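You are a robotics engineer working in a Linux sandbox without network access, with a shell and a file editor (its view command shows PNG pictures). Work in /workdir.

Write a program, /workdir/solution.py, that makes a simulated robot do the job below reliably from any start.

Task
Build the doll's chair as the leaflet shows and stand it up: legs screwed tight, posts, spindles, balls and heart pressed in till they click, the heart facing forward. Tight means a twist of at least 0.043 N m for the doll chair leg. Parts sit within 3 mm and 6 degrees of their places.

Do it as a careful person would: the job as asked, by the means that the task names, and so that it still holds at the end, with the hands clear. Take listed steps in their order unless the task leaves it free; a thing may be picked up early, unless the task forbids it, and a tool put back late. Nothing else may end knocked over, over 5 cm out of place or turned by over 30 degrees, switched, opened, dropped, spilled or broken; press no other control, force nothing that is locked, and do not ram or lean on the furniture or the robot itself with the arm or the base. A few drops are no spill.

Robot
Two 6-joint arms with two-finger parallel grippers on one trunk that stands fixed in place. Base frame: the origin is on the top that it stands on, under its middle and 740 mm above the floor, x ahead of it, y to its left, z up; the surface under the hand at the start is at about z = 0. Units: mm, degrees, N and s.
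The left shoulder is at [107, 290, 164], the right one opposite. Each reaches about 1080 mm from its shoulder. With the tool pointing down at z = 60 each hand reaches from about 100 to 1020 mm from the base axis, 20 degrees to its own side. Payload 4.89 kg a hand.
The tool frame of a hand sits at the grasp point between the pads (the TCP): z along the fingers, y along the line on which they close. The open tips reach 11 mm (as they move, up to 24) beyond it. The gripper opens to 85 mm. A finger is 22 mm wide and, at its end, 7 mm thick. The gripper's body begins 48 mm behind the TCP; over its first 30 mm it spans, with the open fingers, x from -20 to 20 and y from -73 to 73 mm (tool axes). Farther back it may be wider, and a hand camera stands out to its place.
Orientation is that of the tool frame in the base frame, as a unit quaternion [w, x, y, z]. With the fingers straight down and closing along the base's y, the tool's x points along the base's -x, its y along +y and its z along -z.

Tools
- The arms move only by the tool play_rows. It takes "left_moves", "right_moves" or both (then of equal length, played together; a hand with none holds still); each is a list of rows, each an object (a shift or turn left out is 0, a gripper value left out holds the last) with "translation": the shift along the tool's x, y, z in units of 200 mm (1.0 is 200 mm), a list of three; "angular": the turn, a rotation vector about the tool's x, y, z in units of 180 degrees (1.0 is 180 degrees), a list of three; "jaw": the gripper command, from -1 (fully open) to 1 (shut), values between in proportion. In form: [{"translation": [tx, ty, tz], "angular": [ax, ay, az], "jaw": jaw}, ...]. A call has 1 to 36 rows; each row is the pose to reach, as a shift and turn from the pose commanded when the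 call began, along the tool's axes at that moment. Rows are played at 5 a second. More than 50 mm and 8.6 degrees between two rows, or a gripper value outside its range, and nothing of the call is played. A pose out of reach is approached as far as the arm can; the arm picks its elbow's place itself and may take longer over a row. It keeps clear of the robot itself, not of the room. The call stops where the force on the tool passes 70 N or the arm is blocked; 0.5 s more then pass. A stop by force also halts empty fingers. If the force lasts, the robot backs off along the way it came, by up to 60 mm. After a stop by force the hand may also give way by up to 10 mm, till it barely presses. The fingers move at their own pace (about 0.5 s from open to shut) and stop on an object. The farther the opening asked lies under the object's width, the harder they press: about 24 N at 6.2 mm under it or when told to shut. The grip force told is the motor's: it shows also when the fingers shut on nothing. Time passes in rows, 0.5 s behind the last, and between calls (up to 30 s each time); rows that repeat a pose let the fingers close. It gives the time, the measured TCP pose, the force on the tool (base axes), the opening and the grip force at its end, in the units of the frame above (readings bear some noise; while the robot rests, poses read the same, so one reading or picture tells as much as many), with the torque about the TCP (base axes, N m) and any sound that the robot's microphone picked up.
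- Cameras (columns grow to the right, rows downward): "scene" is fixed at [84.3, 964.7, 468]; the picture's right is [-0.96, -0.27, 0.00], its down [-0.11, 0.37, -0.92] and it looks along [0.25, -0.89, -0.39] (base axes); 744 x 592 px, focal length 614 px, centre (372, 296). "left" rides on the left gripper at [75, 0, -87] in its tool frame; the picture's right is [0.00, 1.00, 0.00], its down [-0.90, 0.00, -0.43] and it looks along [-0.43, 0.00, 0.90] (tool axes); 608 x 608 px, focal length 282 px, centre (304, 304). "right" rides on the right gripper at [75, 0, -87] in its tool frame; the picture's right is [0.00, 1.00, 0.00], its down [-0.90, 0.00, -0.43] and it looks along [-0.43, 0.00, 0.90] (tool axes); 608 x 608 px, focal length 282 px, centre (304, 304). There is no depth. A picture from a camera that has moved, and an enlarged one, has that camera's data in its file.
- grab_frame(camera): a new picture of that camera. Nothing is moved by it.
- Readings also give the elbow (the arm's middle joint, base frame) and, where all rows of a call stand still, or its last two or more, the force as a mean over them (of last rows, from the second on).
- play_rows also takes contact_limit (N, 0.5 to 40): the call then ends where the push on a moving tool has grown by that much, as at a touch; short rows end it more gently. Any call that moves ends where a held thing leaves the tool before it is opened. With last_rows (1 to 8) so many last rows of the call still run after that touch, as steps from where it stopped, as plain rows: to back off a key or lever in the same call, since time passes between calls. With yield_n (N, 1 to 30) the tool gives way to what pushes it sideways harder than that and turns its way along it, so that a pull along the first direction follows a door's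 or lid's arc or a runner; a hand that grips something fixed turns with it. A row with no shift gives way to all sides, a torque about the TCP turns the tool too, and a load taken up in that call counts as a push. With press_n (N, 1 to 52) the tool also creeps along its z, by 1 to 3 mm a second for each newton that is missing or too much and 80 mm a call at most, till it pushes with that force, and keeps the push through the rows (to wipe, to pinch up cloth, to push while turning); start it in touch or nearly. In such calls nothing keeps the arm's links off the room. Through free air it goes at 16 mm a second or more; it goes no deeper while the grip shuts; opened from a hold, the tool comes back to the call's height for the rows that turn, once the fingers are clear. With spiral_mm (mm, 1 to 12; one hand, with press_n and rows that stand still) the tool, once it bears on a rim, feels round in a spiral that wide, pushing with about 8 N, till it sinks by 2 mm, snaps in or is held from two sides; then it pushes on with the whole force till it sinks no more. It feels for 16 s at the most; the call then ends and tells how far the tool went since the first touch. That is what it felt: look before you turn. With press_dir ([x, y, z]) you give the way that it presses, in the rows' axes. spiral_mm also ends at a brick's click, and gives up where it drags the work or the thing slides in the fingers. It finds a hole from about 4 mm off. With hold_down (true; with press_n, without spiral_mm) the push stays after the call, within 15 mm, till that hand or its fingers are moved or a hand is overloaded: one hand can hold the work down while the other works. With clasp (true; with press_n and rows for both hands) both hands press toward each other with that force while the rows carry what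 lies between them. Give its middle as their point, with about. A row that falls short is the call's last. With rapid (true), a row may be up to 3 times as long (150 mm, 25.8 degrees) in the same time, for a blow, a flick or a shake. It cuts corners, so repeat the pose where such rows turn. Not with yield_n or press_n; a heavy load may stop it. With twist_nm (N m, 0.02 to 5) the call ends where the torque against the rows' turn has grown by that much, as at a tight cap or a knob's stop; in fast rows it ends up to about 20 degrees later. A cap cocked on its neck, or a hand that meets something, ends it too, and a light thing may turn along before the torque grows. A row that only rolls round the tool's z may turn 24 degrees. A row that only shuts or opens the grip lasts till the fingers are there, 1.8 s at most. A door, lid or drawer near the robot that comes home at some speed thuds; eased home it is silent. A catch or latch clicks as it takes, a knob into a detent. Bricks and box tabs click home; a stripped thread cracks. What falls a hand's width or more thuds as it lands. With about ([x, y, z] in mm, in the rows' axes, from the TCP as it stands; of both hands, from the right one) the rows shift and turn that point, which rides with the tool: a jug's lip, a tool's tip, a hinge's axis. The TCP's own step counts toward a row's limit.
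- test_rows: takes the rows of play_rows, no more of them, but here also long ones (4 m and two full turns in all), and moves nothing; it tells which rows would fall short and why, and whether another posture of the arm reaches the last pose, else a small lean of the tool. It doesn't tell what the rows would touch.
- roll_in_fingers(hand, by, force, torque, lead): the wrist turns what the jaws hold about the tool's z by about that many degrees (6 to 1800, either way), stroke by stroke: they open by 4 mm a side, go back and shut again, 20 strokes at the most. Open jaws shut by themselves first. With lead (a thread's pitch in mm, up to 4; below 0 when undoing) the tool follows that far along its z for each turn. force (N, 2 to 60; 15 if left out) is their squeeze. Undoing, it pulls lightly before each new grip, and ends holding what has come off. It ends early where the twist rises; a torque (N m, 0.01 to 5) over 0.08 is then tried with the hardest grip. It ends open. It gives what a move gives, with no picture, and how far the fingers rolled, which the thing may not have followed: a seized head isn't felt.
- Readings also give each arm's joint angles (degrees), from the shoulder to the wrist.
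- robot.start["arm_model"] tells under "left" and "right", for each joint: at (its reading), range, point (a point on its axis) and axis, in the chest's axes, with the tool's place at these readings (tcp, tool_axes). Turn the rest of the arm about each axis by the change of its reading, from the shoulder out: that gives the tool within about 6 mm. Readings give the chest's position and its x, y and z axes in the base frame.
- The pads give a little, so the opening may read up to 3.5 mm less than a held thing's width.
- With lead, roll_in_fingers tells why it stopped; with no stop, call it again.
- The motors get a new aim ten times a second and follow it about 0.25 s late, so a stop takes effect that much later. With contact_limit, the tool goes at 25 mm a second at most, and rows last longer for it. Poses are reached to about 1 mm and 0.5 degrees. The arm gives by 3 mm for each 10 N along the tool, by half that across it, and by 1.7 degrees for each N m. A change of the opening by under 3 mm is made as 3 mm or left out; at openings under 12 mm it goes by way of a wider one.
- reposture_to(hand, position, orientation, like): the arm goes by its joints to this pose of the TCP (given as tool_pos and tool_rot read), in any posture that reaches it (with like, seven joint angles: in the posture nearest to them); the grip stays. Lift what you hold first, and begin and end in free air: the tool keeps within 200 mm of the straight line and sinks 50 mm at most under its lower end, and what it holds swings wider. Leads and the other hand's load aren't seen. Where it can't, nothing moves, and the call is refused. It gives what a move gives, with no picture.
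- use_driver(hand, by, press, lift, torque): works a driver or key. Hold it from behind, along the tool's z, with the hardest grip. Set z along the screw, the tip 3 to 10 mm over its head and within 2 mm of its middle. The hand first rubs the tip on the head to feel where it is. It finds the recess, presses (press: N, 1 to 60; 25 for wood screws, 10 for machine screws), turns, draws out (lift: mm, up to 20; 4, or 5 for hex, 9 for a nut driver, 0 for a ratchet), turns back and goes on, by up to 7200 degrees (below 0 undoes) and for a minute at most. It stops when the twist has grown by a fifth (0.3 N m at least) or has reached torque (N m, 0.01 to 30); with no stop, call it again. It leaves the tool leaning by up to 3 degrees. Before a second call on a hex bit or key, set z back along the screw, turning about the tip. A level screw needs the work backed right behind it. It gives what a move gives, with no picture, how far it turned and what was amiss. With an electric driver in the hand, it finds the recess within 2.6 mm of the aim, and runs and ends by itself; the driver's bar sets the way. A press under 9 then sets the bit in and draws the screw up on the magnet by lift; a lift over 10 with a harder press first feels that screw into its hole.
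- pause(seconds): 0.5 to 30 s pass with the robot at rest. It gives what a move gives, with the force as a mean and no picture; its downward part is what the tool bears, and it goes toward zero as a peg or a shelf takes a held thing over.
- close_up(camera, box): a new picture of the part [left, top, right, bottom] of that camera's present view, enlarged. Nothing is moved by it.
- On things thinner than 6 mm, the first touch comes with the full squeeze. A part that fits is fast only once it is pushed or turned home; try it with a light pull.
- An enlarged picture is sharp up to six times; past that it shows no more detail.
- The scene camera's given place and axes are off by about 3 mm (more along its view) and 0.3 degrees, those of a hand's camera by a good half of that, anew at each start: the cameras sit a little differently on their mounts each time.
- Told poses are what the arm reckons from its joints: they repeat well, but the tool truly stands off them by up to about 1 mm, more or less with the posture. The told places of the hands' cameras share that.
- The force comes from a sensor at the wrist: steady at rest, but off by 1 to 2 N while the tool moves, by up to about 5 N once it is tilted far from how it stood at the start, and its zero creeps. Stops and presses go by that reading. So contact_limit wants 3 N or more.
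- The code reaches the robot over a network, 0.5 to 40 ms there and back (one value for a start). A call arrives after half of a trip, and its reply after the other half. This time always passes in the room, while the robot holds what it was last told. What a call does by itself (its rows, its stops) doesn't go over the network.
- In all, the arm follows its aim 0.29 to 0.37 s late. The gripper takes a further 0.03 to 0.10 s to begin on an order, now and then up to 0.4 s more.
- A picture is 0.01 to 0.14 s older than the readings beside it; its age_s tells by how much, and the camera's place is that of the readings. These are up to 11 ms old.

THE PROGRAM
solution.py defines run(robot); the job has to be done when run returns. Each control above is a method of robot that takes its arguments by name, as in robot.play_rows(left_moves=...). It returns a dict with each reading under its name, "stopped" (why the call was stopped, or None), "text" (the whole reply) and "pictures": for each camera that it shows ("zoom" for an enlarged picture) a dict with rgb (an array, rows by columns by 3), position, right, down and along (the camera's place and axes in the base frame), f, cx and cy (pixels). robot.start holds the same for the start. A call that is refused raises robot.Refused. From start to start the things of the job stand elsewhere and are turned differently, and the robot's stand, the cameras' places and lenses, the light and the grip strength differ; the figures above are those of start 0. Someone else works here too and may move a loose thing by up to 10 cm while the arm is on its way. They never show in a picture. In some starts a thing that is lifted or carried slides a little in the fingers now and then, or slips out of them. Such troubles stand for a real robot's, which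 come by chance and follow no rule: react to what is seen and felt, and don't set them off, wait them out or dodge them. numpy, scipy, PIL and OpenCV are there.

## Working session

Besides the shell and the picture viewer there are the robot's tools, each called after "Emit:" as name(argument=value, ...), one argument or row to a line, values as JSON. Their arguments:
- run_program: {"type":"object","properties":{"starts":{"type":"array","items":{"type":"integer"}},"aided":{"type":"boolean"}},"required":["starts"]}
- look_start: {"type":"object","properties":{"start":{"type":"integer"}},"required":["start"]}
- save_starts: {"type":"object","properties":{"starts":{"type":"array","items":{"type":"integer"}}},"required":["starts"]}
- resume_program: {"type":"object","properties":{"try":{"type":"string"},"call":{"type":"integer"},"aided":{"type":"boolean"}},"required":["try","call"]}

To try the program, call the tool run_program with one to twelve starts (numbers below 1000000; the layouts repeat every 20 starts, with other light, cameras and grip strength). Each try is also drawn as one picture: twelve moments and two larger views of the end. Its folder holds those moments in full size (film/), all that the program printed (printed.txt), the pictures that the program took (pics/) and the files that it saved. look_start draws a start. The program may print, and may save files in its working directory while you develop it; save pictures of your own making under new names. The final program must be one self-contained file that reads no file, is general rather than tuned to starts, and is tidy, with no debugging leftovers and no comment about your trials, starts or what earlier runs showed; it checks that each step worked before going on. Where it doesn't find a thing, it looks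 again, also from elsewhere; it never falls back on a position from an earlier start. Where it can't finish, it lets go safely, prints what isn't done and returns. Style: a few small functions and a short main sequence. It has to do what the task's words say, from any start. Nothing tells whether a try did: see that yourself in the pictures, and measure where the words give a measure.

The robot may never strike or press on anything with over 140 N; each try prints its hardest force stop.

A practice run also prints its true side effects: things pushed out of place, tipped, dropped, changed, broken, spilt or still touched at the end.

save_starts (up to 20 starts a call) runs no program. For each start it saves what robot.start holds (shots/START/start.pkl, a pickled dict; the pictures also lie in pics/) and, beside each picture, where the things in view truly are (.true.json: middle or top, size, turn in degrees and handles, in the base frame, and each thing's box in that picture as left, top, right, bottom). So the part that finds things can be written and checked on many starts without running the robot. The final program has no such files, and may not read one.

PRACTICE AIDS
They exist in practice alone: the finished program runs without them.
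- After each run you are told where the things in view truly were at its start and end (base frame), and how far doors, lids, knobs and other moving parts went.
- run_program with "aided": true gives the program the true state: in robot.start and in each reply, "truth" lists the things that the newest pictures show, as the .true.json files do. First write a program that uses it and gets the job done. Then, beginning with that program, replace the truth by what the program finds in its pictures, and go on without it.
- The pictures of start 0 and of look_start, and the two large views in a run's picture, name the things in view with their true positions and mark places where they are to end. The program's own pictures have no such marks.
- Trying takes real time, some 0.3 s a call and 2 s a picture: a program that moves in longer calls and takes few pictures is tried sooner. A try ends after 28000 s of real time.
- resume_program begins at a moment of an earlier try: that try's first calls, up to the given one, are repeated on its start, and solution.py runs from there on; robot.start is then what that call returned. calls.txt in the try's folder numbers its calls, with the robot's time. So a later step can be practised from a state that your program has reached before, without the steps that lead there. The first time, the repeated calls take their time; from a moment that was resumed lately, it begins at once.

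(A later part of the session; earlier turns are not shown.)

```bash
cd /workdir && cat src/d*.py src/e*.py
```

```text
# ---------------------------------------------------------------- seeing

TABLE = ((60, 660), (-420, 760))  # the x and y within which things are looked for
GROUNDS = (0, 20, 118)  # the tops of the table, the holders and the standing seat


class Picture:
    def __init__(self, shot, correction):
        self.told = pose(shot["position"], np.c_[shot["right"], shot["down"], shot["along"]])
        self.camera = self.told @ correction
        self.focal, self.centre = shot["f"], np.array([shot["cx"], shot["cy"]]) - 0.5
        self.rgb = np.ascontiguousarray(shot["rgb"], np.uint8)
        self.light = np.log(self.rgb.astype(np.float32) + 8)
        smooth = cv2.GaussianBlur(self.light, (0, 0), 1)
        self.chroma, self.level = smooth[..., [0, 2]] - smooth[..., [1]], smooth.mean(-1)
        unlike = {name: norm(self.chroma - tint[:2], axis=-1) for name, tint in TINTS.items()}
        nearest, lit = np.min(list(unlike.values()), 0), smooth.max(-1) > 3.6
        self.tints = {name: lit & (unlike[name] < nearest + tint[2]) for name, tint in TINTS.items()}
        self.tints["uneven"] = cv2.morphologyEx(self.level, cv2.MORPH_GRADIENT, np.ones((17, 17))) > 0.1
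        self.edge_maps = {}

    def project(self, points):
        local = apply(inv(self.camera), points)
        return self.centre + self.focal * local[..., :2] / np.maximum(local[..., 2:], 1)

    def rays(self, pixels):
        return np.c_[(pixels - self.centre) / self.focal, np.ones(len(pixels))] @ self.camera[:3, :3].T

    def on_level(self, pixels, height):
        rays, eye = self.rays(pixels), origin(self.camera)
        return eye + rays * (height - eye[2]) / rays[:, 2:]

    def shows(self, points):
        pixels = self.project(points)
        return np.all((pixels > 3) & (pixels < np.array(self.rgb.shape[1::-1]) - 4), axis=-1)

    def sample(self, image, points):
        pixels = np.rint(self.project(points)).clip(0, np.array(image.shape[1::-1]) - 1).astype(int)
        return image[pixels[..., 1], pixels[..., 0]]

    def tinted(self, tint, points):
        return self.sample(self.tints[tint], points)

    def stands_out(self, points, radius):
        """The share of a ring round each point that differs from it in colour."""
        ring = self.sample(self.chroma, points + lathe((0, radius))[::4, None])
        return self.shows(points) * (norm(ring - self.sample(self.chroma, points), axis=-1) > 0.17).mean(0)

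    def ridge(self, kind, points, along):
        """Whether points seem to lie on a rod that runs some way: in its tint, and set off from the ground."""
        side = unit(np.cross(along, points - origin(self.camera))) * kind.girth[0] / 2
        flanks, red = points + np.multiply.outer([[1.1, 1.6], [-1.1, -1.6]], side), self.light[..., 0]
        ground = self.sample(self.chroma, flanks[:, 1])
        unlike = (norm(self.sample(self.chroma, points) - ground, axis=-1) > 0.17).all(0)
        if kind.tint == "white":  # not the table between two things
            unlike &= norm(ground[0] - ground[1], axis=-1) < 0.17
        else:  # not a shadow
            unlike &= self.sample(red, points) > self.sample(red, flanks[:, 1]).max(0) - 0.35
        lighter = (self.sample(self.level, points) - self.sample(self.level, flanks).min(1) > 0.17).all(0)
        return self.shows(points) & self.tinted(kind.tint, points) & (lighter | unlike)

    def without(self, bulk):
        """This picture with no tints where some spheres are."""
        result, free = copy(self), np.ones(self.level.shape, np.uint8)
        for sphere in bulk[self.shows(bulk[:, :3])]:
            radius = (sphere[3] + 4) * self.focal / apply(inv(self.camera), sphere[:3])[2]
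            cv2.circle(free, self.project(sphere[:3]).astype(int).tolist(), int(radius), 0, -1)
        result.tints = {name: mask & (free > 0) for name, mask in self.tints.items()}
        return result

    def edges(self, blur, faint):
        """Edges as complex numbers of twice their angle, near 1 in size unless their contrast is faint."""
        blur = 2 ** round(np.log2(np.clip(blur, 1, 16)))
        if (blur, faint) not in self.edge_maps:
            down, right = np.gradient(cv2.GaussianBlur(self.light, (0, 0), blur) * blur, axis=(0, 1))
            power = cv2.dilate((right**2 + down**2).sum(-1), np.ones((2 * blur + 1,) * 2)) + faint**2
            self.edge_maps[blur, faint] = np.pad((((right + 1j * down) ** 2).sum(-1) / power)[1:-1, 1:-1], 1)
        return self.edge_maps[blur, faint]

    def rim(self, cloud, count):
        """Points spread along a shape's outline, and the edges to expect at them."""
        pixels = self.project(cloud)
        loop = cv2.convexHull(pixels.astype(np.float32), returnPoints=False).ravel()
        loop = np.r_[loop, loop[0]]
        sides = np.diff(pixels[loop], axis=0) @ [1, 1j]
        run = np.r_[0, np.cumsum(abs(sides))]
        side, share = np.divmod(np.interp((np.arange(count) + 0.5) * run[-1] / count, run, range(len(run))), 1)
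        side = side.astype(int)
        points = cloud[loop[side]] + (cloud[loop[side + 1]] - cloud[loop[side]]) * share[:, None]
        return points, -np.exp(2j * np.angle(sides[side]))

    def match(self, outline, frames, slack, count=48, faint=0.02):
        """How well the outline shows, up to 1, at each of some neighbouring frames."""
        middle = frames[len(frames) // 2]
        points, expected = self.rim(apply(middle, outline), count)
        edges = self.edges(slack * self.focal / norm(points.mean(0) - origin(self.camera)), faint)
        return (self.sample(edges, spread(frames, apply(inv(middle), points))) / expected).real.mean(-1)


def spread(frames, points):
    return points @ frames[:, :3, :3].transpose(0, 2, 1) + origin(frames)[:, None]


def slides(frame, steps, pivot):
    """A frame slid over the table, by rows of two shifts and a turn about one of its points."""
    level = flat(apply(frame, pivot), heading(frame[:, 1]) - 90)
    motions = np.tile(np.eye(4), (len(steps), 1, 1))
    motions[:, :2, 3] = steps[:, :2]
    motions[:, :3, :3] = Rotation.from_rotvec(steps * Z, degrees=True).as_matrix()
    return level @ motions @ inv(level) @ frame


def refine(picture, outlines, frame, reach):
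    """The frame at which the outlines show best, and how well. reach: two shifts and a turn."""
    ranges = [np.linspace(-r, r, 13) if r else [0] for r in reach]
    pivot, fits = np.mean([shape.mean(0) for shape in outlines], 0), []

    def trial(middle, scale):
        frames, slack = slides(middle, scale * lattice(*ranges), pivot), scale * max(reach[:2]) / 10
        return frames, np.mean([picture.match(shape, frames, slack, 72) for shape in outlines], 0)

    starts, rough = trial(frame, 1)
    peaks = np.flatnonzero(rough == maximum_filter(rough.reshape(list(map(len, ranges))), 3).ravel())
    for peak in {len(starts) // 2, *peaks[np.argsort(-rough[peaks])[:4]]}:
        best = starts[peak]
        for scale in (1 / 4, 1 / 16, 1 / 48)[:2 + (max(reach[:2]) > 9)]:
            frames, scores = trial(best, scale)
            best = frames[scores.argmax()]
        fits.append((rough[peak] / 2 + scores.max(), best, scores.max()))
    return max(fits, key=lambda fit: fit[0])[1:]


def rate(pictures, kind, frames, slack):
    """How well several pictures agree that a thing is at each of some neighbouring frames."""
    probes = spread(frames, kind.probes)
    shown = np.array([picture.shows(probes).all(-1) for picture in pictures])
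    weights = shown * np.array([picture.tinted(kind.tint, probes).mean(-1) for picture in pictures])
    likely = weights.sum(0) > 0.55 * shown.sum(0)
    total = np.zeros(len(frames))
    for picture, weight in zip(pictures, weights[:, likely]):
        if weight.any():
            total[likely] += weight * picture.match(kind.outline, frames[likely], slack)
    return total / (shown.sum(0) + 0.5)


def credit(pictures, kind, frame):
    """How well a thing shows near a frame, where each picture may place it a little differently."""
    near = slides(frame, lattice(span(5, 0.7), span(5, 0.7)), 0 * Z)
    seeing = [picture for picture in pictures if picture.shows(apply(frame, kind.probes)).all()]
    slack = np.ptp(kind.outline, axis=0).max() / 80
    return sum(rate([picture], kind, near, slack).max() for picture in seeing) / (len(seeing) + 0.5)


def agreement(pictures, tint, points):
    """The share of the pictures of some points that show them in a tint."""
    shown = np.array([picture.shows(points) for picture in pictures])
    return (shown & [picture.tinted(tint, points) for picture in pictures]).sum(0) / np.maximum(shown.sum(0), 1)


def scan(pictures, kind, attitude, count, area=TABLE):
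    """The likeliest frames for a thing that lies in the given attitude, best first."""
    size = np.ptp(apply(attitude, kind.outline)[:, :2], axis=0).max()
    step, tile = (4, 120) if np.ptp(kind.outline[:, 1]) > 40 else (2, 60)
    middle, tint = kind.probes.mean(0), "white" if attitude is STANDING else kind.tint  # the painted heart
    cells = lattice(*(np.arange(*limits, step) for limits in area), [apply(attitude, middle)[2]])
    cells = cells[agreement(pictures, tint, cells) > 0.3]
    if kind.tint == "white":
        cells = cells[agreement(pictures, "uneven", cells) > 0.6]
    tiles = (cells[:, :2] // tile) @ [1000, 1]
    yaws = [0] if kind.round and attitude[2, 2] > 0.9 else np.arange(0, 180, 150 * step / size)
    found = []
    for number in np.unique(tiles):
        here = cells[tiles == number]
        seeing = [picture for picture in pictures if picture.shows(here).any()]
        alone = np.max([picture.stands_out(here, 0.7 * size + 10) for picture in seeing], 0).clip(tint == "white")
        for yaw in yaws:
            frames = np.tile(turn(Z, yaw) @ attitude, (len(here), 1, 1))
            frames[:, :3, 3] += here - apply(frames[0], middle)
            ratings = alone * rate(seeing, kind, frames, 0.75 * step)
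            found += [(ratings[i], alone[i], frames[i]) for i in np.argsort(-ratings)[:20] if ratings[i] > 0.1]
    best = []
    for _, alone, frame in sorted(found, key=lambda item: -item[0]):
        if len(best) < 7 * count and all(norm(apply(frame - other, middle)) > max(size / 3, 18) for _, other in best):
            best.append((alone * credit(pictures, kind, frame), frame))
    return [frame for _, frame in sorted(best, key=lambda item: -item[0])[:count]]


def strokes(picture, kind):
    """The pixels at both ends of whatever looks like a rod of some kind."""
    size = picture.rgb.shape[0] // 2
    points = picture.on_level(2 * lattice(range(size), range(size))[:, 1::-1], 30)
    mask = np.any([picture.ridge(kind, points, apply(turn(Z, way), X)) for way in range(0, 180, 45)], 0)
    lines = cv2.HoughLinesP(np.uint8(mask.reshape(size, size)), 1, 0.01, 22, minLineLength=25, maxLineGap=10)
    return [] if lines is None else 2 * lines.reshape(-1, 2, 2)


def stray_rods(shop, pictures, kind, least):
    """Frames for rods that lie or lean anyhow, if so many pictures show them and no earlier one does; best first."""
    def votes(views, ends):
        return sum(view.ridge(kind, np.linspace(*ends, 20), ends[1] - ends[0]).mean(0) ** 2 for view in views)

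    grounds, rises, _ = lattice(GROUNDS, span(kind.length, 2)).T
    heights = np.c_[grounds + rises.clip(0), grounds - rises.clip(None, 0)] + kind.fallen[0][2, 3]
    found, frames = [], []
    for picture in pictures:
        for pixels in strokes(picture, kind):
            ends = picture.on_level(pixels, heights[..., None]).swapaxes(0, 1)
            share = norm(ends[1] - ends[0], axis=1) / kind.length
            merits = (votes(pictures, ends) + 0.3 * (rises == 0)) * np.sqrt(share) * (share < 1.06)
            resting = ends.mean(0) + np.sign(rises)[:, None] * (ends[1] - ends[0]) / 2
            merits[np.abs(shop.ground(resting) - grounds) > 5] *= 0.6
            found.append((merits.max(), ends[:, merits.argmax()]))
    for merit, ends in sorted(found, key=lambda item: -item[0]):
        middle, along = ends.mean(0), unit(ends[1] - ends[0]) * (1 if ends[1, 2] > ends[0, 2] else -1)
        new = all(norm(origin(old) - middle) > 60 for old in frames)
        if merit > least and new and votes(shop.earlier, ends) < 0.5:
            frames.append(flat(middle, heading(along)) @ turn(Y, np.degrees(np.arccos(along[2]))))
    return [frame @ pose(-kind.length / 2 * Z) for frame in frames]


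def triangulate(first, second, corners):
    """Where some corners of a picture are in space, by a neighbouring picture; NaN where that is unsure."""
    greys = [cv2.cvtColor(picture.rgb, cv2.COLOR_RGB2GRAY) for picture in (first, second)]
    guess = second.project(first.on_level(corners, 60)).astype(np.float32)
    options = dict(winSize=(13, 13), maxLevel=3, flags=cv2.OPTFLOW_USE_INITIAL_FLOW)
    there = cv2.calcOpticalFlowPyrLK(*greys, corners, guess, **options)[0]
    eye, rays, others = origin(first.camera), first.rays(corners), second.rays(there)
    normals = np.cross(others, np.cross(rays, others))
    points = eye + rays * (normals @ (origin(second.camera) - eye) / (np.sum(normals * rays, 1) + 1e-12))[:, None]
    sound = second.shows(points) & (norm(second.project(points) - there, axis=1) < 2)
    return np.where(sound[:, None], points, np.nan)


def raised_points(first, second, third):
    """Points above the table on which three neighbouring pictures agree."""
    corners = cv2.goodFeaturesToTrack(cv2.cvtColor(first.rgb, cv2.COLOR_RGB2GRAY), 1000, 0.003, 6)[:, 0]
    points, again = triangulate(first, second, corners), triangulate(first, third, corners)
    points = points[(norm(points - again, axis=1) < 8) & (points[:, 2] > 12) & (points[:, 2] < 300)]
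    return points[(cdist(points, points) < 30).sum(1) > 1]


# ---------------------------------------------------------------- moving

PARKED = np.array([65, -42, 92, 50, 90, 0.0])
ELBOW_ROOM = 28  # what the robot keeps between its own parts
MAST = np.vstack([capsule((0, 0, 30), (0, 0, 70), 55), capsule((-8, 0, 105), (-160, 0, 830), 24)])
UNSEEN = np.vstack([capsule((x, -900, z), (x, 900, z), radius)  # the space ahead into which the hands do not look
                    for x, z, radius in ((700, 180, 110), (865, 300, 200), (865, 450, 200), (865, 600, 200))])
NOTHING = np.empty((0, 4))
SLOPES = lathe((0.9, 0.4), (0.6, 0.8), (0, 1))[::3]  # ways out for a hand that cannot go straight up
BACKED = pose(-55 * Z)  # a hand drawn back from its grip


def glide(start, end, step=45, swing=8):
    """Poses along a straight way."""
    twist, shift = rotvec(inv(start) @ end), origin(end) - origin(start)
    count = int(np.ceil(max(1, norm(shift) / step, norm(twist) / swing)))
    return [pose(shift * share) @ start @ turn(twist, share) for share in np.arange(1, count + 1) / count]


class Arm:
    def __init__(self, shop, name):
        self.shop, self.name = shop, name
        self.chain = Chain(shop.state["arm_model"][name], shop.state["chest position"])
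        self.aim = self.tool
        self.correction = np.eye(4)  # of the camera's told place
        self.lens = Picture(shop.robot.grab_frame(camera=name)["pictures"][name], self.correction)
        self.lens.camera = inv(self.tool) @ self.lens.camera
        self.load = self.hold = self.source = None  # the part in hand, its frame in the tool's, where it was taken
        self.tried = []  # poses at which it has reached for parts

    def read(self, key):
        return np.array(self.shop.state[f"{self.name}_{key}"], float)

    @property
    def tool(self):
        return pose(self.read("tool_pos"), Rotation.from_quat(np.roll(self.read("tool_rot"), -1)).as_matrix())

    @property
    def here(self):
        return pose(origin(self.tool), self.aim[:3, :3])

    @property
    def angles(self):
        return self.read("joint angles")[Chain.TURNING]

    @property
    def opening(self):
        return float(self.read("grip_width"))

    # -- pictures

    def zoom(self, box):
        return Picture(self.shop.robot.close_up(camera=self.name, box=box)["pictures"]["zoom"], self.correction)

    def sees(self, frame, points):
        return self.lens.shows(apply(inv(self.tool) @ frame, points)).all()

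    def look(self, points, margin):
        """An enlarged picture of some points and so many mm round them."""
        local, size = apply(inv(self.tool), points), self.lens.rgb.shape[0]
        pixels = self.lens.project(local[:, None] + lattice((-margin, margin), (-margin, margin))).reshape(-1, 2)
        half = int(np.clip(np.ptp(pixels, axis=0).max() / 2 + 4, 50, size // 2))
        column, row = ((pixels.min(0) + pixels.max(0)) / 2).clip(half, size - half).astype(int).tolist()
        return self.zoom([column - half, row - half, column + half, row + half])

    # -- plain moves

    def rows(self, poses, start):
        steps = [inv(start) @ target for target in poses]
        return [{"translation": (origin(s) / 200).tolist(), "angular": (rotvec(s) / 180).tolist()} for s in steps]

    def play(self, poses, opening=None, **options):
        """Go through the poses; true if a limit among the options ended that early."""
        start = self.here
        for first in range(0, len(poses), 36):
            rows = self.rows(poses[first:first + 36], start)
            if opening is not None:
                rows[0]["jaw"] = 1 - 2 * opening / 85
            reply = self.shop.call("play_rows", **{f"{self.name}_moves": rows}, **options)
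            start = self.aim = poses[first:first + 36][-1]
            stopped = reply["stopped"] or ("out of reach" in reply["text"] and "out of reach")
            if stopped:
                rolled = self.aim @ turn(Z, heading((inv(self.aim) @ self.tool)[:, 0]))
                if norm(rotvec(inv(self.aim) @ self.tool)) > 1:
                    self.aim = rolled if norm(rotvec(inv(rolled) @ self.tool)) < 1.5 else self.tool
                break
        self.check_load()
        if stopped and not {"contact_limit", "twist_nm"} & set(options):
            raise Trouble(f"the {self.name} arm was stopped: {stopped}")
        return bool(stopped)

    def move(self, target, step=45, rest=1, **options):
        return self.play(glide(self.here, target, step) + [target] * rest, **options)

    def shift(self, by, **options):
        return self.move(pose(by) @ self.here, **options)

    def ease(self, target, step=5, rest=2):
        """Go slowly through what should be free air."""
        if self.move(target, step, rest, contact_limit=6):
            raise Trouble(f"the {self.name} hand met something on its way")

    def settle(self, target):
        """Go to a pose as exactly as the arm can."""
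        for _ in range(3):
            self.move(target, rest=2)
            if np.abs(origin(target - self.tool)).max() < 0.7:
                break

    def touch(self, depth):
        """Go down gently; true if something was met."""
        return self.shift(-depth * Z, step=2, rest=0, contact_limit=3)

    def press(self, force):
        self.play([self.here] * 4, press_n=force, press_dir=(-self.aim[2, :3]).tolist())

    def roll(self, degrees, step=22, **options):
        shares = np.linspace(0, 1, int(abs(degrees) / step) + 2)[1:]
        return self.play([self.here @ turn(Z, degrees * share) for share in [*shares, 1]], **options)

    # -- holding

    def grasp(self, part, width):
        self.play([self.here], opening=0)
        if abs(self.opening - width) > 4.5:
            self.play([self.here], opening=width + 16)
            raise Trouble(f"the fingers missed the {part.kind.name}")
        self.load, self.hold, self.source = part, inv(self.tool) @ part.frame, part.frame

    def check_load(self):
        if self.load:
            part, self.load.frame = self.load, self.tool @ self.hold
            if self.opening < min(part.kind.girth) / 2:
                self.load = None
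                raise Trouble(f"the {part.kind.name} slipped out of the fingers")

    def release(self, by=10):
        self.load = None
        self.play([self.here], opening=min(self.opening + by, 85))

    def let_go(self, by=10):
        if self.load:
            self.release(by)
        self.move(self.here @ BACKED, step=20, rest=0)

    # -- moves that keep clear of things

    @property
    def burden(self):
        return carried(self.hold, self.load.bulk) if self.load else NOTHING

    def links(self, angles, opening, load=NOTHING):
        shapes = LINKS + [np.vstack([hand_spheres(round(opening)), load])]
        return [carried(frame, shape) for frame, shape in zip(self.chain.frames(angles), shapes)]

    def bulk(self, angles):
        """The space that the other arm must leave to this one."""
        return np.vstack(self.links(angles, 50)) + [0, 0, 0, ELBOW_ROOM]

    def room(self, angles, obstacles, opening, load=NOTHING, margin=0):
        """The least clearance of the arm in a posture."""
        if angles is None:
            return -np.inf
        links = self.links(angles, opening, load)
        outer = np.vstack(links[2:])
        own = min(gap(np.vstack(links[3:]), np.vstack(links[:2])), gap(links[6], links[2])) - ELBOW_ROOM
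        return min(own, gap(links[1], obstacles), min(gap(outer, obstacles), lowest(outer)) - margin)

    def sweep(self, start, end):
        """Postures between two others, a row apart."""
        tools = [self.chain.tool(angles) for angles in np.linspace(start, end, 9)]
        pace = max(max(norm(origin(b - a)) / 44, norm(rotvec(inv(a) @ b)) / 7.7) for a, b in zip(tools, tools[1:]))
        return list(np.linspace(start, end, int(8 * pace) + 2))

    def route(self, target, opening, margin=18):
        """Postures that lead to a pose: straight out as far as needed, across, and straight in; or none."""
        goal, obstacles, load = self.chain.solve(target), self.shop.obstacles(self), self.burden
        if goal is None:
            return []

        def room(angles, spare=0):
            return self.room(angles, obstacles, opening, load, spare)

        def exits(angles, give):
            least, tool, best = min(room(angles) - give, 0), self.chain.tool(angles), []
            for way in (Z, -tool[:3, 2], *SLOPES):
                line = (self.chain.solve(pose(distance * way) @ tool) for distance in range(20, 380, 20))
                rungs = [angles, *takewhile(lambda rung: len(best) < 4 and room(rung) > least, line)][::2]
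                best = max(best, [rungs[:i + 1] for i, rung in enumerate(rungs) if room(rung, margin) > 0], key=len)
            return best

        ends = product(exits(self.angles, 3) or exits(self.angles, 15), exits(goal, 3))
        ends = sorted(ends, key=lambda pair: sum(map(len, pair)))
        detours = [[]] + [[np.r_[pan, -25, 85, 60, 90, goal[5]]] for pan in (goal[0], self.angles[0], 20)]
        detours.append([np.r_[pan, PARKED[1:5], goal[5]] for pan in (self.angles[0], goal[0])])
        for detour, (up, down) in product(detours, ends):
            corners = [up[-1], *detour, down[-1]]
            across = [angles for pair in zip(corners, corners[1:]) for angles in self.sweep(*pair)]
            if all(room(angles, margin) > 0 for angles in across):
                return (up + across + down[::-1])[1:]
        return []

    def travel(self, target, opening=None):
        postures = self.route(target, opening or self.opening) or self.route(target, opening or self.opening, 6)
        if not postures:
            raise Trouble(f"the {self.name} arm has no free way to {origin(target).round()}")
        self.play([self.chain.tool(angles) for angles in postures] + [target] * 4, opening)

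    @property
    def parked(self):
        return np.abs(self.angles - PARKED)[:5].max() < 3

    def fold(self, pan):
        self.travel(self.chain.tool(np.r_[pan, PARKED[1:5], np.clip(self.angles[5] + 40, -150, 150)]))

    def park(self):
        if not self.parked:
            self.fold(PARKED[0])

    def unfold(self):
        """Bring an arm that reaches backward over its shoulder into the forward posture."""
        frames = self.chain.frames(self.angles)
        if apply(inv(frames[0]), origin(frames[5]))[0] < 70:
            for angles in np.linspace(self.angles, np.r_[self.angles[0], PARKED[1:5], self.angles[5]], 4)[1:]:
                tool = self.chain.tool(angles)
                turned = np.roll(Rotation.from_matrix(tool[:3, :3]).as_quat(), 1)
                self.shop.call("reposture_to", hand=self.name, position=origin(tool).tolist(),
                               orientation=turned.tolist(), like=np.insert(angles, 2, 0).tolist())
            self.aim = tool


class Shop:
    """The robot and what it knows of the table."""

    def __init__(self, robot):
        self.robot, self.state = robot, robot.start
        self.arms = self.left, self.right = Arm(self, "left"), Arm(self, "right")
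        self.seat = Part(SEAT, UPTURNED)
        self.parts = []
        self.begun = None  # a part that is in its hole but not yet home
        self.holders = {}  # where each holder was last seen clearly
        self.clutter = NOTHING
        self.earlier = []  # pictures of the table from before any trouble
        self.clicked = False

    def call(self, control, **arguments):
        self.state = getattr(self.robot, control)(**arguments)
        self.clicked |= any(sound in self.state["text"].partition("heard")[2] for sound in ("snap", "click"))
        return self.state

    @property
    def to_do(self):
        return PLAN[len(self.seat.fitted):]

    @property
    def next(self):
        return self.to_do[0][0] if self.to_do else None

    def lacks(self, kind):
        needed = [SEAT] + [item[0] for item in self.to_do]
        return needed.count(kind) > sum(part.kind is kind for part in self.parts)

    def other(self, arm):
        return self.right if arm is self.left else self.left

    def use(self, arm):
        """Get the other arm out of this one's way."""
        self.other(arm).park()
        return arm

    @property
    def known(self):
        return np.vstack([MAST] + [carried(part.frame, part.bulk) for part in self.parts])

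    @property
    def boards(self):
        return [part for part in self.parts if not part.kind.grip]

    def ground(self, points):
        """The height of what lies under some points: the table, a holder or the seat."""
        heights = np.zeros(len(points))
        for board in self.boards:
            over = np.abs(apply(inv(board.frame), points)) < board.kind.outline.max(0)
            heights[over[:, 0] & over[:, 1]] = apply(board.frame, board.kind.outline)[:, 2].max()
        return heights

    def things(self, *but):
        return np.vstack([MAST, self.clutter] + [carried(p.frame, p.bulk) for p in self.parts if p not in but])

    def obstacles(self, arm, *but, planned=False):
        """What an arm must keep clear of; when planning ahead, the other one counts as parked."""
        other = self.other(arm)
        return np.vstack([self.things(arm.load, *but), other.bulk(PARKED if planned else other.angles)])
```

```bash
cd /workdir && cat src/f*.py src/h*.py
```

```text
# ---------------------------------------------------------------- finding the parts

LOOKOUTS = (  # rounds of places for the hands to look from
    {"right": [(280, -160), (430, -40)], "left": [(280, 190), (440, 205)]},
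    {"right": [(240, -210), (330, 160)], "left": [(240, 220), (340, -100)]},
    {"right": [(400, -330), (560, -200)], "left": [(300, 620), (520, 450)]},
)
HALVES = ([0, 0, 338, 338], [270, 0, 608, 338])  # the parts of a hand's picture that the fingers leave free
TILTS = np.array([pose()] + [turn(apply(turn(Z, way), X), tilt) for way in range(0, 360, 15) for tilt in (9, 15)])


def view_from_above(shop, point, distance):
    """Bring a hand's camera over a point, with the least turning."""
    views = []
    for arm in shop.arms:
        obstacles = shop.obstacles(arm, planned=True)
        for offset, yaw in product((50, 75 + distance / 3), range(0, 360, 30)):
            tool = flat(point, yaw) @ DOWN @ pose((-offset, 0, -distance))
            angles = arm.chain.solve(tool)
            if arm.room(angles, obstacles, arm.opening, arm.burden, margin=20) > 0:
                views.append((offset + np.abs(angles - arm.angles).sum() + 500 * bool(arm.load), arm, tool))
    if not views:
        raise Trouble(f"no hand can look at {point.round()}")
    _, arm, tool = min(views, key=lambda view: view[0])
    shop.use(arm).travel(tool)
    return arm


def sight(arm, part, outlines, reach, least=0.18):
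    """Set a part's exact frame, from an enlarged picture in which it shows at least so well."""
    picture = arm.look(apply(part.frame, np.vstack(outlines)), max(reach[:2]))
    frame, score = refine(picture, outlines, part.frame, reach)
    probes = apply(frame, part.kind.probes)
    plausible = np.any(picture.tinted(part.kind.tint, probes) | ~picture.shows(probes))
    if score < least * (1 if plausible else 2):
        raise Trouble(f"the {part.kind.name} is not where it was")
    part.frame = frame
    return picture


def sight_waiting(arm, part, least=0.18):
    """Sight a part that is to be taken; the edges of a lying rod are too much like those of its shadow."""
    kind = part.kind
    if part.upright or not kind.long:
        outlines = [kind.outline] if kind is RAIL and not part.upright else kind.head
        return sight(arm, part, outlines, (10, 10, 0 if kind.round else 10), least)
    picture = arm.look(apply(part.frame, kind.outline), 45)
    steps, axis = lattice([0], span(16, 0.5), span(8, 0.5)), kind.bulk[:, :3]
    shares = picture.ridge(kind, spread(slides(part.frame, steps, kind.middle), axis), part.frame[:3, 2]).mean(1)
    if shares.max() < least:
        raise Trouble(f"the {kind.name} is not where it was")
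    part.frame = slides(part.frame, steps[shares > 0.9 * shares.max()].mean(0, keepdims=True), kind.middle)[0]
    return picture


def fit_profile(picture, kind, frame, steps):
    """How well a lying part's profile shows at best within some steps of a frame, and where."""
    frames = slides(frame, steps, kind.middle)
    if kind.long:
        scores = np.mean([picture.match(side, frames, 0.3, 12, 0.06) for side in kind.sides(frame)], 0)
    else:
        scores = picture.match(kind.head[0], frames, 0.5) + picture.match(lathe(*kind.profile), frames, 0.5, 32) / 2
    return scores.max(), frames[scores.argmax()]


def tell_ends(picture, part):
    """Tell which end of a fallen rod is its stud. Gives how well its profile shows."""
    kind, fits = part.kind, []
    for start in (part.frame, part.frame @ kind.flip):
        _, rough = fit_profile(picture, kind, start, lattice(span(40, 0.5), span(3, 0.5), span(5, 0.5)))
        fits.append(fit_profile(picture, kind, rough, lattice(span(1, 0.1), span(0.5, 0.1), span(0.5, 0.1))))
    score, part.frame = max(fits, key=lambda fit: fit[0])
    return score


def tell_stance(picture, part):
    """Tell which way the stud of a ball or the heart points; one that shows none stands on it."""
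    kind, ground = part.kind, max(height for height in GROUNDS if height < origin(part.frame)[2] + 8)
    place = at(apply(part.frame, kind.grip * Z), ground)
    standing, score = refine(picture, kind.head, flat(place, heading(part.frame[:, 0])), (2, 2, 0))
    fits, steps = [(score + 0.08, standing)], span(kind.girth[0] / 4.5, 0.5)
    for lying, yaw in product(kind.fallen, range(0, 360, 4)):
        frame = flat(place, yaw) @ pose(-at(apply(lying, kind.grip * Z), 0)) @ lying
        fits.append(fit_profile(picture, kind, frame, lattice(steps, steps)))
    part.frame = max(fits, key=lambda fit: fit[0])[1]


def upside_down(picture, part):
    """Whether the rail shows the holes for the spindles on what was taken for its top."""
    holes = [lathe((28, 2.8)) + x * X for x in (-42, -21)]
    return part.kind is RAIL and refine(picture, holes, part.frame, (3, 3, 0))[1] > 0.4


def confirm(shop, part):
    """Take a closer look at a loose part."""
    kind = part.kind
    arm = view_from_above(shop, at(apply(part.frame, kind.middle), 0), 330)
    if kind.long:
        tell_ends(sight_waiting(arm, part, 0.33), part)
        if tell_ends(arm.look(apply(part.frame, kind.outline), 14), part) < 0.37 and kind is LEG:
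            raise Trouble("that piece of wood is no leg")
    elif kind.small:
        tell_stance(sight_waiting(arm, part, 0.1), part)
        picture = sight_waiting(arm, part, 0.42 if part.upright else 0.34)
        if picture.tinted(kind.tint, apply(part.frame, kind.grip * Z) + lathe((0, 4))).mean() < 0.6:
            raise Trouble(f"that is no {kind.name}")
    elif upside_down(sight_waiting(arm, part, 0.42), part):
        part.frame = part.frame @ kind.flip


def find_holder(shop, pictures, kind):
    """A holder and the parts that stand or lean in it."""
    fits = []
    for frame, yaw in product(scan(pictures, kind, pose(), 6), (0, 180)):
        near = slides(frame @ turn(Z, yaw), lattice(span(16, 2), span(16, 2), span(4, 2)), 0 * Z)
        parts = sum(rate(pictures, inside, near @ pose(place), 3) for inside, place in kind.slots)
        merits = (parts + 1) * rate(pictures, kind, near, 3)
        moved = norm(origin(frame) - shop.holders.get(kind, np.inf))
        fits.append((merits.max() * (1 + 0.6 * np.exp(-moved / 100)), near[merits.argmax()]))
    for merit, frame in sorted(fits, key=lambda fit: fit[0])[-1:]:
        shop.parts.append(Part(kind, frame))
        if merit > 0.7:
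            shop.holders[kind] = origin(frame)
        found = []
        for inside, place in kind.slots:
            stances = frame @ pose(place + inside.peg * Z) @ TILTS @ pose(-inside.peg * Z)
            credits = [credit(pictures, inside, stance) - 0.1 * (stance[2, 2] < 0.999) for stance in stances]
            found.append((max(credits), Part(inside, stances[np.argmax(credits)])))
        for earned, part in sorted(found, key=lambda item: -item[0]):
            if earned > 0.14 and shop.lacks(part.kind):
                shop.parts.append(part)


def chair_on_its_side(pictures):
    """The likeliest frame, if any, for a chair that lies on an edge of its seat and two legs."""
    attitudes = [turn(Z, yaw) @ lying for lying, yaw in product(SEAT.fallen, (0, 180))]
    frames = [frame for attitude in attitudes for frame in scan(pictures, SEAT, attitude, 1)]
    legs = np.vstack([apply(socket, LEG.probes) for socket in LEG_SOCKETS])
    return sorted(frames, key=lambda frame: -agreement(pictures, LEG.tint, apply(frame, legs)).mean())[:1]


def find_seat(shop, pictures, anywhere):
    """The seat; its outline is much the same every way round, its holes and parts are not."""
    fitted, fits = len(shop.seat.fitted), []
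    frames = [frame @ turn(Z, yaw) for attitude in [UPTURNED] * (fitted <= 4) + [STANDING] * (fitted >= 4)
              for frame, yaw in product(scan(pictures, SEAT, attitude, 1), (0, 90, 180, 270))]
    for frame in frames + (chair_on_its_side(pictures) if anywhere and fitted == 4 else []):
        picture = min(pictures, key=lambda p: norm(p.project(origin(frame)) - p.rgb.shape[0] / 2))
        fits.append(refine(picture, landmarks(shop, frame[2, 2] > 0.7), frame, (15, 15, 6)))
    frame, score = max(fits, key=lambda fit: fit[1], default=(None, 0))
    if score > 0.18:
        shop.seat.frame = frame
        shop.parts.append(shop.seat)


def fallen_rods(shop, pictures, kind):
    """Frames for rods outside their holes, each worked out from three closer looks."""
    fitted = [Part(kind, shop.seat.frame @ socket) for its, socket in shop.seat.fitted if its is kind]
    known = np.vstack([MAST] + [carried(part.frame, part.bulk) for part in shop.parts + fitted if part.kind.grip])
    for frame in stray_rods(shop, [picture.without(known) for picture in pictures], kind, 0.6)[:4]:
        middle, views = apply(frame, kind.middle), []
        for offset in lathe((0, 80))[::12]:
            with suppress(Trouble):
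                views.append(view_from_above(shop, at(middle, 0) + offset, 330).look([middle], 130).without(known))
        yield from stray_rods(shop, views, kind, 1.4)[:1]


def likely_places(shop, pictures, kind, anywhere):
    """Frames at which a part may stand on the table, and then those where it may have fallen."""
    if not kind.long:
        yield from scan(pictures, kind, pose(), 7)
    if anywhere and kind.long:
        yield from fallen_rods(shop, pictures, kind)
    elif anywhere:
        for ground, lying in product(shop.boards, kind.fallen):
            corners = apply(ground.frame, ground.kind.outline)
            area = np.c_[corners.min(0), corners.max(0)]
            yield from scan(pictures, kind, pose(area[2, 1] * Z) @ lying, 2, area[:2])
        yield from scan(pictures, kind, kind.fallen[0], 5)


def find_loose(shop, pictures, kind, anywhere):
    """The parts of a kind that stand or lie about."""
    parts = (Part(kind, frame) for frame in likely_places(shop, pictures, kind, anywhere))
    while shop.lacks(kind) and (part := next(parts, None)):
        with suppress(Trouble):
            if gap(spheres(apply(part.frame, [kind.middle]), 1), shop.known) > 0:
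                confirm(shop, part)
                shop.parts.append(part)


def apart(some, others):
    """Those spheres that are well away from the others."""
    return some[(cdist(some[:, :3], others[:, :3]) - others[:, 3]).min(1) > 25]


def sound_out(shop, arm, pictures):
    """Spheres on whatever stands up from the table in a hand's latest pictures, by two more from close by."""
    start = arm.here
    for x in (-28, 28):
        arm.move(pose((x, -np.sign(origin(arm.chain.base)[1]) * 35, 0)) @ start, rest=2)
        pictures = pictures + [arm.zoom(box) for box in HALVES]
    robot = [np.vstack([each.bulk(each.angles), [*origin(each.chain.base), 220]]) for each in shop.arms]
    return apart(spheres(np.vstack([raised_points(*pictures[half::2]) for half in (0, 1)]), 5), np.vstack(robot))


def look_round(shop, lookouts, pictures, clutter):
    """Add to the pictures of the table and to the clutter seen on it."""
    for arm in (shop.right, shop.left):
        for place in lookouts[arm.name]:
            with suppress(Trouble):
                shop.use(arm).travel(pose(at(place, 430)) @ DOWN)
                pictures += [arm.zoom(box) for box in HALVES]
                if place == lookouts[arm.name][-1]:
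                    clutter.append(sound_out(shop, arm, pictures[-2:]))
    if not pictures:
        raise Trouble("no hand can look at the table")


def take_stock(shop, pictures, kinds, anywhere):
    """Find the seat, the holders and some kinds of parts: where they stand, or anywhere they may have fallen."""
    shop.parts = [part for part in (shop.left.load, shop.right.load, shop.begun) if part]
    find_seat(shop, pictures, anywhere)
    for kind in HOLDERS:
        find_holder(shop, pictures, kind)
    for kind in kinds if shop.seat in shop.parts else []:
        find_loose(shop, pictures, kind, anywhere)


def survey(shop, anywhere=False):
    """Find afresh what is needed for the legs, or else for the back, looking from more and more places."""
    kinds = [LEG] if shop.next is LEG else list(dict.fromkeys(kind for kind, _ in shop.to_do))
    pictures, clutter = [], [UNSEEN]
    if not anywhere:
        shop.earlier = pictures
    for lookouts in LOOKOUTS:
        look_round(shop, lookouts, pictures, clutter)
        shop.clutter = np.vstack(clutter)
        take_stock(shop, pictures, kinds, anywhere)
        shop.clutter = apart(shop.clutter, shop.known)
        if not any(map(shop.lacks, [SEAT, *kinds])):
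            return
    for kind in (SEAT, *kinds[:1]):
        if all(part.kind is not kind for part in shop.parts):
            raise Trouble(f"no {kind.name} is to be seen")


def hole(kind, socket):
    return apply(socket, lathe((kind.peg, kind.bore)))


def landmarks(shop, standing):
    """Outlines that show from above on the chair as far as it is built, in the seat's frame."""
    kinds = (LEG,) if not standing else (RAIL, BALL, HEART) if len(shop.to_do) < 4 else (POST, SPINDLE)
    return ([SEAT.outline] * 2 + [hole(kind, socket) for kind, socket in shop.to_do if kind in kinds]
            + [apply(socket, shape) for kind, socket in shop.seat.fitted if kind in kinds for shape in kind.head[-2:]])


def sight_chair(shop, arm):
    return sight(arm, shop.seat, landmarks(shop, shop.seat.upright), (15, 15, 8))


def view_sockets(shop, arm, roll, height):
    """A picture of the upturned seat, and the pixels of its four sockets in it."""
    angles = arm.chain.solve(pose(origin(shop.seat.frame) + height * Z) @ DOWN)
    if angles is None:
        raise Trouble(f"the {arm.name} hand does not reach the seat")
    shop.use(arm).travel(arm.chain.tool(np.r_[angles[:5], roll]) @ pose(-50 * X), opening=30)
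    picture = sight_chair(shop, arm)
    rings = [hole(*item) for item in PLAN[:4]]
    fits = [refine(picture, [ring], shop.seat.frame, (4, 4, 0)) for ring in rings]
    if min(score for _, score in fits) < 0.4:
        raise Trouble("the seat is not where it was")
    return picture, picture.project([apply(fit[0], ring.mean(0)) for fit, ring in zip(fits, rings)])


def calibrate(shop, arm):
    """Find how a hand's camera sits on its mount: the sockets must come out at the same places from all sides."""
    stations = sorted(zip((-135, -45, 45, 135), (260, 130, 260, 130)), reverse=bool(arm.angles[5] > 0))
    views = [view_sockets(shop, arm, *station) for station in stations]

    def misfit(step):
        for picture, _ in views:
            picture.camera = picture.told @ pose(step[:3]) @ turn(step[3:])
        places = np.array([picture.on_level(pixels, SEAT.girth[2]) for picture, pixels in views])
        return np.r_[(places - places.mean(0)).ravel(), 0.15 * step / (2, 2, 4, 0.2, 0.2, 0.2)]

    best = least_squares(misfit, np.zeros(6))
    if np.abs(best.fun).max() > 1:
        raise Trouble("the seat moved while it was looked at")
    arm.correction = pose(best.x[:3]) @ turn(best.x[3:])


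# ---------------------------------------------------------------- the job

TRIES = 9


def persist(shop, step, *arguments):
    """Do a step. After trouble, look at the table afresh and try again, every other time with a new grip."""
    for attempt in range(TRIES):
        try:
            if attempt:
                for arm in shop.arms:
                    if arm.load and (arm.load is shop.seat or arm.source[2, 2] < 0.7 or attempt % 2 == 0):
                        put_back(shop, arm)
                survey(shop, anywhere=True)
            return step(shop, *arguments)
        except (Trouble, shop.robot.Refused) as trouble:
            print(f"Trouble: {trouble}.")
    raise Trouble(f"{TRIES} tries in a row failed")


def prepare(shop):
    for arm in shop.arms:
        arm.unfold()
    persist(shop, survey)
    for arm in (shop.right, shop.left):
        persist(shop, calibrate, arm)


def check_chair(shop):
    """See that the chair stands, with its rail, balls and heart on."""
    arm = view_from_above(shop, apply(shop.seat.frame, RAIL_PLACE), 150)
    sight_chair(shop, arm)
    for kind, socket in PLAN[-4:]:
        sight(arm, Part(kind, shop.seat.frame @ socket), kind.head[:1], (3, 3, 0))


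def clear_hands(shop):
    for arm in sorted(shop.arms, key=lambda arm: not arm.load):
        with suppress(Trouble, shop.robot.Refused):
            if arm.load:
                put_back(shop, arm)
            arm.park()


def run(robot):
    shop = Shop(robot)
    try:
        prepare(shop)
        while shop.next is LEG:
            persist(shop, fit)
        persist(shop, survey)
        persist(shop, stand_up)
        while shop.to_do:
            persist(shop, fit)
        check_chair(shop)
        print("The chair is built.")
    except (Trouble, robot.Refused) as trouble:
        left = [kind.name for kind, _ in shop.to_do] + ["standing the chair up"] * (not shop.seat.upright)
        print(f"Stopped: {trouble}. Not done: {', '.join(left) or 'the last check'}.")
    clear_hands(shop)
```

```bash
cd /workdir && sed -n 1,290p src/g*.py
```

```text
# ---------------------------------------------------------------- choosing a grip

LEANS = ((0,), (12, -12), (24, -24), (40, -40))  # of a hand that has no room to be upright
ASLANT = -48  # the hand's lean against a small part that it picks up from lying, so that it can then hold it upright
FAIR = -12  # a grip of less merit has failed before
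LIFTED = pose(25 * Z)


def grip_of(kind, lean=0):
    """The tool's pose in the frame of a part that it takes as it stands."""
    return pose(kind.grip * Z) @ DOWN @ turn(Y, lean) @ pose(-kind.depth * Z)


def fallen_grip(part, lean):
    """A lying part is taken with the corners of the fingertips; the flat heart, with the very lowest."""
    kind, slant = part.kind, np.arccos(part.frame[2, 2]) + np.radians(lean)
    shift = np.clip(14 * np.sin(slant), -8.5, 8.5) * (kind is HEART)
    depth = FINGERTIP - (min(kind.girth) / 2 - 1 - (11 - abs(shift)) * abs(np.sin(slant))) / np.cos(slant)
    return turn(Z, heading(-part.frame[2])) @ grip_of(kind, lean) @ pose((shift, 0, kind.depth - depth))


def girth(kind, grip):
    return norm(grip[:3, 1] * kind.girth)


def beside(socket, offset, height):
    """A frame above a socket, shifted along its x and toward the chair's front."""
    return pose(-offset[1] * Y) @ socket @ pose((offset[0], 0, height))


def headroom(kind):
    """How far above its place a part clears its neighbours."""
    return kind.outline[:, 2].max() + kind.peg + 25


def ways_home(shop, arm, grip):
    """The turns of the next socket that suit its part and that the arm can give it; best first."""
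    kind, socket = shop.to_do[0]
    obstacles, ways = shop.obstacles(arm, shop.begun, planned=True), []
    for spin in range(0, 360, 30 if kind is LEG else 180):
        way = socket @ turn(Z, spin)
        stations = [way @ pose(kind.peg * Z) @ grip, way @ grip @ BACKED]
        stations += [beside(way, kind.aside, height) @ grip for height in (kind.peg + 14, headroom(kind))]
        postures = [arm.chain.solve(shop.seat.frame @ station) for station in stations]
        if all(arm.room(angles, obstacles, girth(kind, grip) + play) > -3 and abs(angles[5]) < 165
               for angles, play in product(postures, (0, 8))):
            ways.append((np.abs(postures[0] - arm.angles).sum(), way))
    return [way for _, way in sorted(ways, key=lambda item: item[0])]


def failures(arm, tool):
    """How often a hand has reached for much the same pose before."""
    return sum(np.allclose(tool, earlier, atol=(0.7, 0.7, 0.7, 20)) for earlier in arm.tried)


def ways_to_take(arm, part, grip, obstacles):
    """A part's frames, turned to suit the hand, in which it can be taken; each with a merit."""
    opening = girth(part.kind, grip) + 14
    for spin in range(0, 360, 15 if part.kind.round else 180) if part.upright else [0]:
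        frame = part.frame @ turn(Z, spin)
        tool = frame @ grip
        low, *higher = map(arm.chain.solve, (tool, tool @ pose(-60 * Z), LIFTED @ tool))
        room = arm.room(low, obstacles, opening)
        if room > part.upright and all(arm.room(angles, obstacles, opening) > 0 for angles in higher):
            effort = norm(origin(tool - arm.chain.base)) / 150 + abs(low[5] - arm.angles[5]) / 60 + arm.parked
            yield min(room, 15) - effort - 30 * failures(arm, tool), frame


def grips(shop, parts, leans):
    """The ways to take one of some parts so that it can be fitted next: merit, arm, part, its frame, grip."""
    for arm, lean, part in product(shop.arms, leans, [part for part in parts if part.kind is shop.next]):
        grip = grip_of(part.kind, lean) if part.upright else fallen_grip(part, lean + ASLANT)
        if (part.upright or part.kind.small) and ways_home(shop, arm, grip):
            for merit, frame in ways_to_take(arm, part, grip, shop.obstacles(arm, part, planned=True)):
                yield merit, arm, part, frame, grip


def choose_grip(shop, parts):
    options = []
    for leans in LEANS:
        options += grips(shop, parts, leans)
        if any(option[0] > FAIR for option in options):
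            break
    if not options:
        raise Trouble(f"no hand can take a {shop.next.name}")
    return max(options, key=lambda option: option[0])[1:]


def way_out(shop, arm, part, frame, grip):
    """The hand's shortest level way with a part, to where it can be lifted; or None."""
    obstacles, load = shop.obstacles(arm, part, planned=True), carried(inv(grip), part.bulk)
    start = LIFTED @ frame @ grip
    for shift in sorted(lattice(span(180, 20), span(180, 20)), key=norm):
        way = glide(start, pose(shift) @ start, 15)
        if (all(arm.room(arm.chain.solve(tool), obstacles, 20, load - [0, 0, 0, 6]) > 0 for tool in way)
                and all(arm.room(arm.chain.solve(pose(rise * Z) @ way[-1]), obstacles, 20, load, rise / 12) > 0
                        for rise in range(0, 280, 40))):
            return way
    return None


# ---------------------------------------------------------------- taking and setting down


def approach(arm, part, frame, grip):
    """Bring an open hand before a part and sight it. Gives the picture."""
    part.frame = frame
    arm.tried.append(frame @ grip)
    arm.travel(frame @ grip @ pose(-60 * Z), opening=girth(part.kind, grip) + 14)
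    return sight_waiting(arm, part)


def close_on(arm, part, grip):
    arm.move(part.frame @ grip @ BACKED, rest=0)
    arm.ease(part.frame @ grip)
    arm.grasp(part, girth(part.kind, grip))


def take(shop, arm, part, frame, grip):
    """Get a part into a hand; for one that lies, the fingertips feel for the ground."""
    approach(shop.use(arm), part, frame, grip)
    if part.upright or part.kind is SEAT:
        close_on(arm, part, grip)
    else:
        arm.move(pose(14 * Z) @ part.frame @ grip, step=10, rest=2, contact_limit=6)
        if arm.touch(22):
            arm.shift(1.5 * Z, rest=2)
            part.frame = arm.tool @ inv(grip)
        arm.grasp(part, girth(part.kind, grip))
    return arm


def lift(arm, way):
    arm.move(LIFTED @ arm.here, step=7, rest=0)
    if way:
        arm.move(way[-1], step=15)
    return arm


def hand_over(giver, taker, grip):
    try:
        close_on(taker, giver.load, grip)
    except Trouble:
        taker.let_go()
        raise
    giver.let_go(16)
    giver.park()


def put_back(shop, arm):
    """Set what a hand holds down where it was taken."""
    if not np.allclose(arm.load.frame, LIFTED @ arm.source, atol=(0.1, 0.1, 0.1, 5)):
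        shop.use(arm).travel(LIFTED @ LIFTED @ arm.source @ inv(arm.hold))
    if arm.load.kind.long and arm.load.upright and origin(arm.source)[2] > 5:
        with suppress(Trouble):
            feel_in(arm, arm.source)
    arm.touch(70)
    arm.let_go(16)


# ---------------------------------------------------------------- picking up what has fallen

EDGE_GRIPS = [turn(Z, edge) @ pose(reach * X, np.c_[side * Y, -side * Z, -X])  # in the seat's frame
              for (edge, reach), side in product(((0, 62), (90, 54), (180, 62), (270, 54)), (1, -1))]
LEG_GRIPS = [socket @ turn(Z, heading(origin(inv(socket))) + spin) @ grip_of(LEG)
             for socket, spin in product(LEG_SOCKETS, (90, 270))]
ALONG_RAIL = pose((-76, 0, 14)) @ turn(Y, 90)
MEETINGS = lattice((320, 240, 400), (80, 160, 0), (200, 290))  # where the right hand may offer a part to the left
ROLLS = lattice((-15, 15), (-15, 15))  # how a part may roll once it is laid down


def first(options, complaint):
    for option in options:
        return option
    raise Trouble(complaint)


def cross_grip(part, station, slant):
    """A grip across a part as it lies, so far along it and so far from plumb."""
    axis = ALONG_RAIL if part.kind is RAIL else pose()
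    bar = Part(part.kind, part.frame @ axis)
    tilt = np.degrees(np.arccos(bar.frame[2, 2]))
    return axis @ pose((station - part.kind.grip) * Z) @ fallen_grip(bar, slant - tilt)


def handholds(part):
    """Grips from above wherever a part offers itself, each with a drawback."""
    kind = part.kind
    if kind is SEAT:
        return [(grip, 0) for grip in EDGE_GRIPS if (part.frame @ grip)[2, 2] < -0.7]
    stations = np.array([kind.grip]) if kind.small else np.linspace(16, kind.length - 18, 6)
    rises = stations * part.frame[2, 2] * kind.long
    sides = (0, 180, -40, 40, 140, 220) if kind is BALL else (0, 180)
    return [(cross_grip(part, station, slant) @ turn(Z, side), abs(slant) / 10 + abs(station - kind.length / 2) / 30)
            for station, slant, side in product(stations[rises > rises.max() - 25], span(60, 20), sides)]


def makeshifts(shop, parts, outlets, count=None):
    """Ways to get hold of one of some parts at all, best first; each with a way out and a place to go."""
    options = [(merit - drawback, arm, part, frame, grip)
               for arm, part in product(shop.arms, parts) for grip, drawback in handholds(part)
               for merit, frame in ways_to_take(arm, part, grip, shop.obstacles(arm, part, planned=True))]
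    for _, *choice in sorted(options, key=lambda option: -option[0])[:count]:
        if (outlet := next(outlets(shop, *choice), None)) is not None and (way := way_out(shop, *choice)):
            yield choice, way, outlet


def open_places(shop, arm, part, frame, grip):
    """Frames in which a hand can set a part on the table as it holds it, the nearest first."""
    middle, obstacles = apply(frame, part.kind.middle), shop.obstacles(arm, part, planned=True)
    grounded = pose(-at(middle, lowest(carried(frame, part.bulk)))) @ frame
    places = sorted(lattice(range(180, 500, 40), range(-200, 440, 40)), key=lambda place: norm(place - middle))
    for place, yaw in product(places, sorted(span(180, 30), key=abs)):
        goal = flat(place, yaw) @ grounded
        if (min(gap(carried(pose(rise * Z) @ goal, part.bulk), obstacles) for rise in (0, 100)) > 25
                and arm.room(arm.chain.solve(LIFTED @ goal @ grip), obstacles, 30) > 20):
            yield goal


def handy_places(shop, arm, part, frame, grip):
    """Those open places at which a part can be taken properly once it lies there."""
    kind, trial = part.kind, copy(shop)
    trial.parts = [other for other in shop.parts if other is not part]
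    for goal in open_places(shop, arm, part, frame, grip):
        lying = flat(at(origin(goal), 0), heading(goal[:, 2]) - heading(kind.fallen[0][:, 2])) @ kind.fallen[0]
        rolled = [Part(kind, pose(roll) @ lying) for roll in ROLLS]
        if kind.small:
            ways = (grips(trial, [each], LEANS[0]) for each in rolled)
        else:
            ways = (ways_to_take(hand, each, cross_grip(each, 16, 0), trial.obstacles(hand, planned=True))
                    for hand, each in product(shop.arms, rolled))
        if all(map(any, ways)):
            yield goal


def meetings(shop, giver, part, _, grip):
    """Poses in which a hand can offer a part the right way up, with its frame and grip for the other hand."""
    kind, taker, things = part.kind, shop.other(giver), shop.things(part)
    if kind is SEAT:
        attitude, takes = OVER, [(pose(), each) for each in LEG_GRIPS]
    else:
        fitting = [grip_of(kind, lean) for lean in sum(LEANS[:3], ()) if ways_home(shop, taker, grip_of(kind, lean))]
        spins = [turn(Z, heading(grip[:, 1]) * kind.round + spin) for spin in (0, 180)]
        attitude, takes = pose(), list(product(spins, fitting[:1]))
    for place, veer in product(apply(giver.chain.mirror, MEETINGS), (0, 30, -30, 60, -60)):
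        frame = flat(place, heading(place - origin(giver.chain.base)) + veer - heading((attitude @ grip)[:, 2]))
        frame = frame @ attitude
        postures = [giver.chain.solve(frame @ grip @ back) for back in (pose(), BACKED, BACKED @ BACKED)]
        if all(giver.room(angles, things, 50, carried(inv(grip), part.bulk)) > 20 for angles in postures):
            obstacles = np.vstack([things, giver.bulk(postures[0])])
            for spin, each in takes:
                tools = [frame @ spin @ each @ back for back in (pose(), BACKED)]
                if not failures(taker, tools[0]) and all(
                        taker.room(taker.chain.solve(tool), obstacles, 30) > 0 for tool in tools):
                    yield frame @ grip, frame @ spin, each


def draw_out(shop, parts):
    """Bring one of some parts that lie awkwardly into the open."""
    choice, way, place = first(makeshifts(shop, parts, handy_places, 12), "no hand can get at the next part")
    arm = take(shop, *choice)
    part, arm.source = arm.load, place
    put_back(shop, lift(arm, way))
    confirm(shop, part)


def pass_on(shop, giver):
    """Give a part to the other hand the right way up. Which way that is for the rail shows only then."""
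    taker, part = shop.other(giver), giver.load
    for _ in range(2):
        offer, frame, grip = first(meetings(shop, giver, part, None, inv(giver.hold)), "the hands cannot meet")
        shop.use(giver).travel(offer)
        if not upside_down(approach(taker, part, frame, grip), part):
            hand_over(giver, taker, grip)
            taker.source = next(open_places(shop, taker, part, part.frame, grip), giver.source)
            return taker
        giver.hold = giver.hold @ part.kind.flip
    raise Trouble("the top of the rail is not to be seen")


def rescue(shop, parts):
    """Get one of some large parts that have fallen into a hand, as if it had been taken standing."""
    if not any(makeshifts(shop, parts, meetings)):
        draw_out(shop, parts)
    choice, way, _ = first(makeshifts(shop, parts, meetings), "no hand can pass on the fallen part")
    return pass_on(shop, lift(take(shop, *choice), way))


# ---------------------------------------------------------------- fitting a part
```

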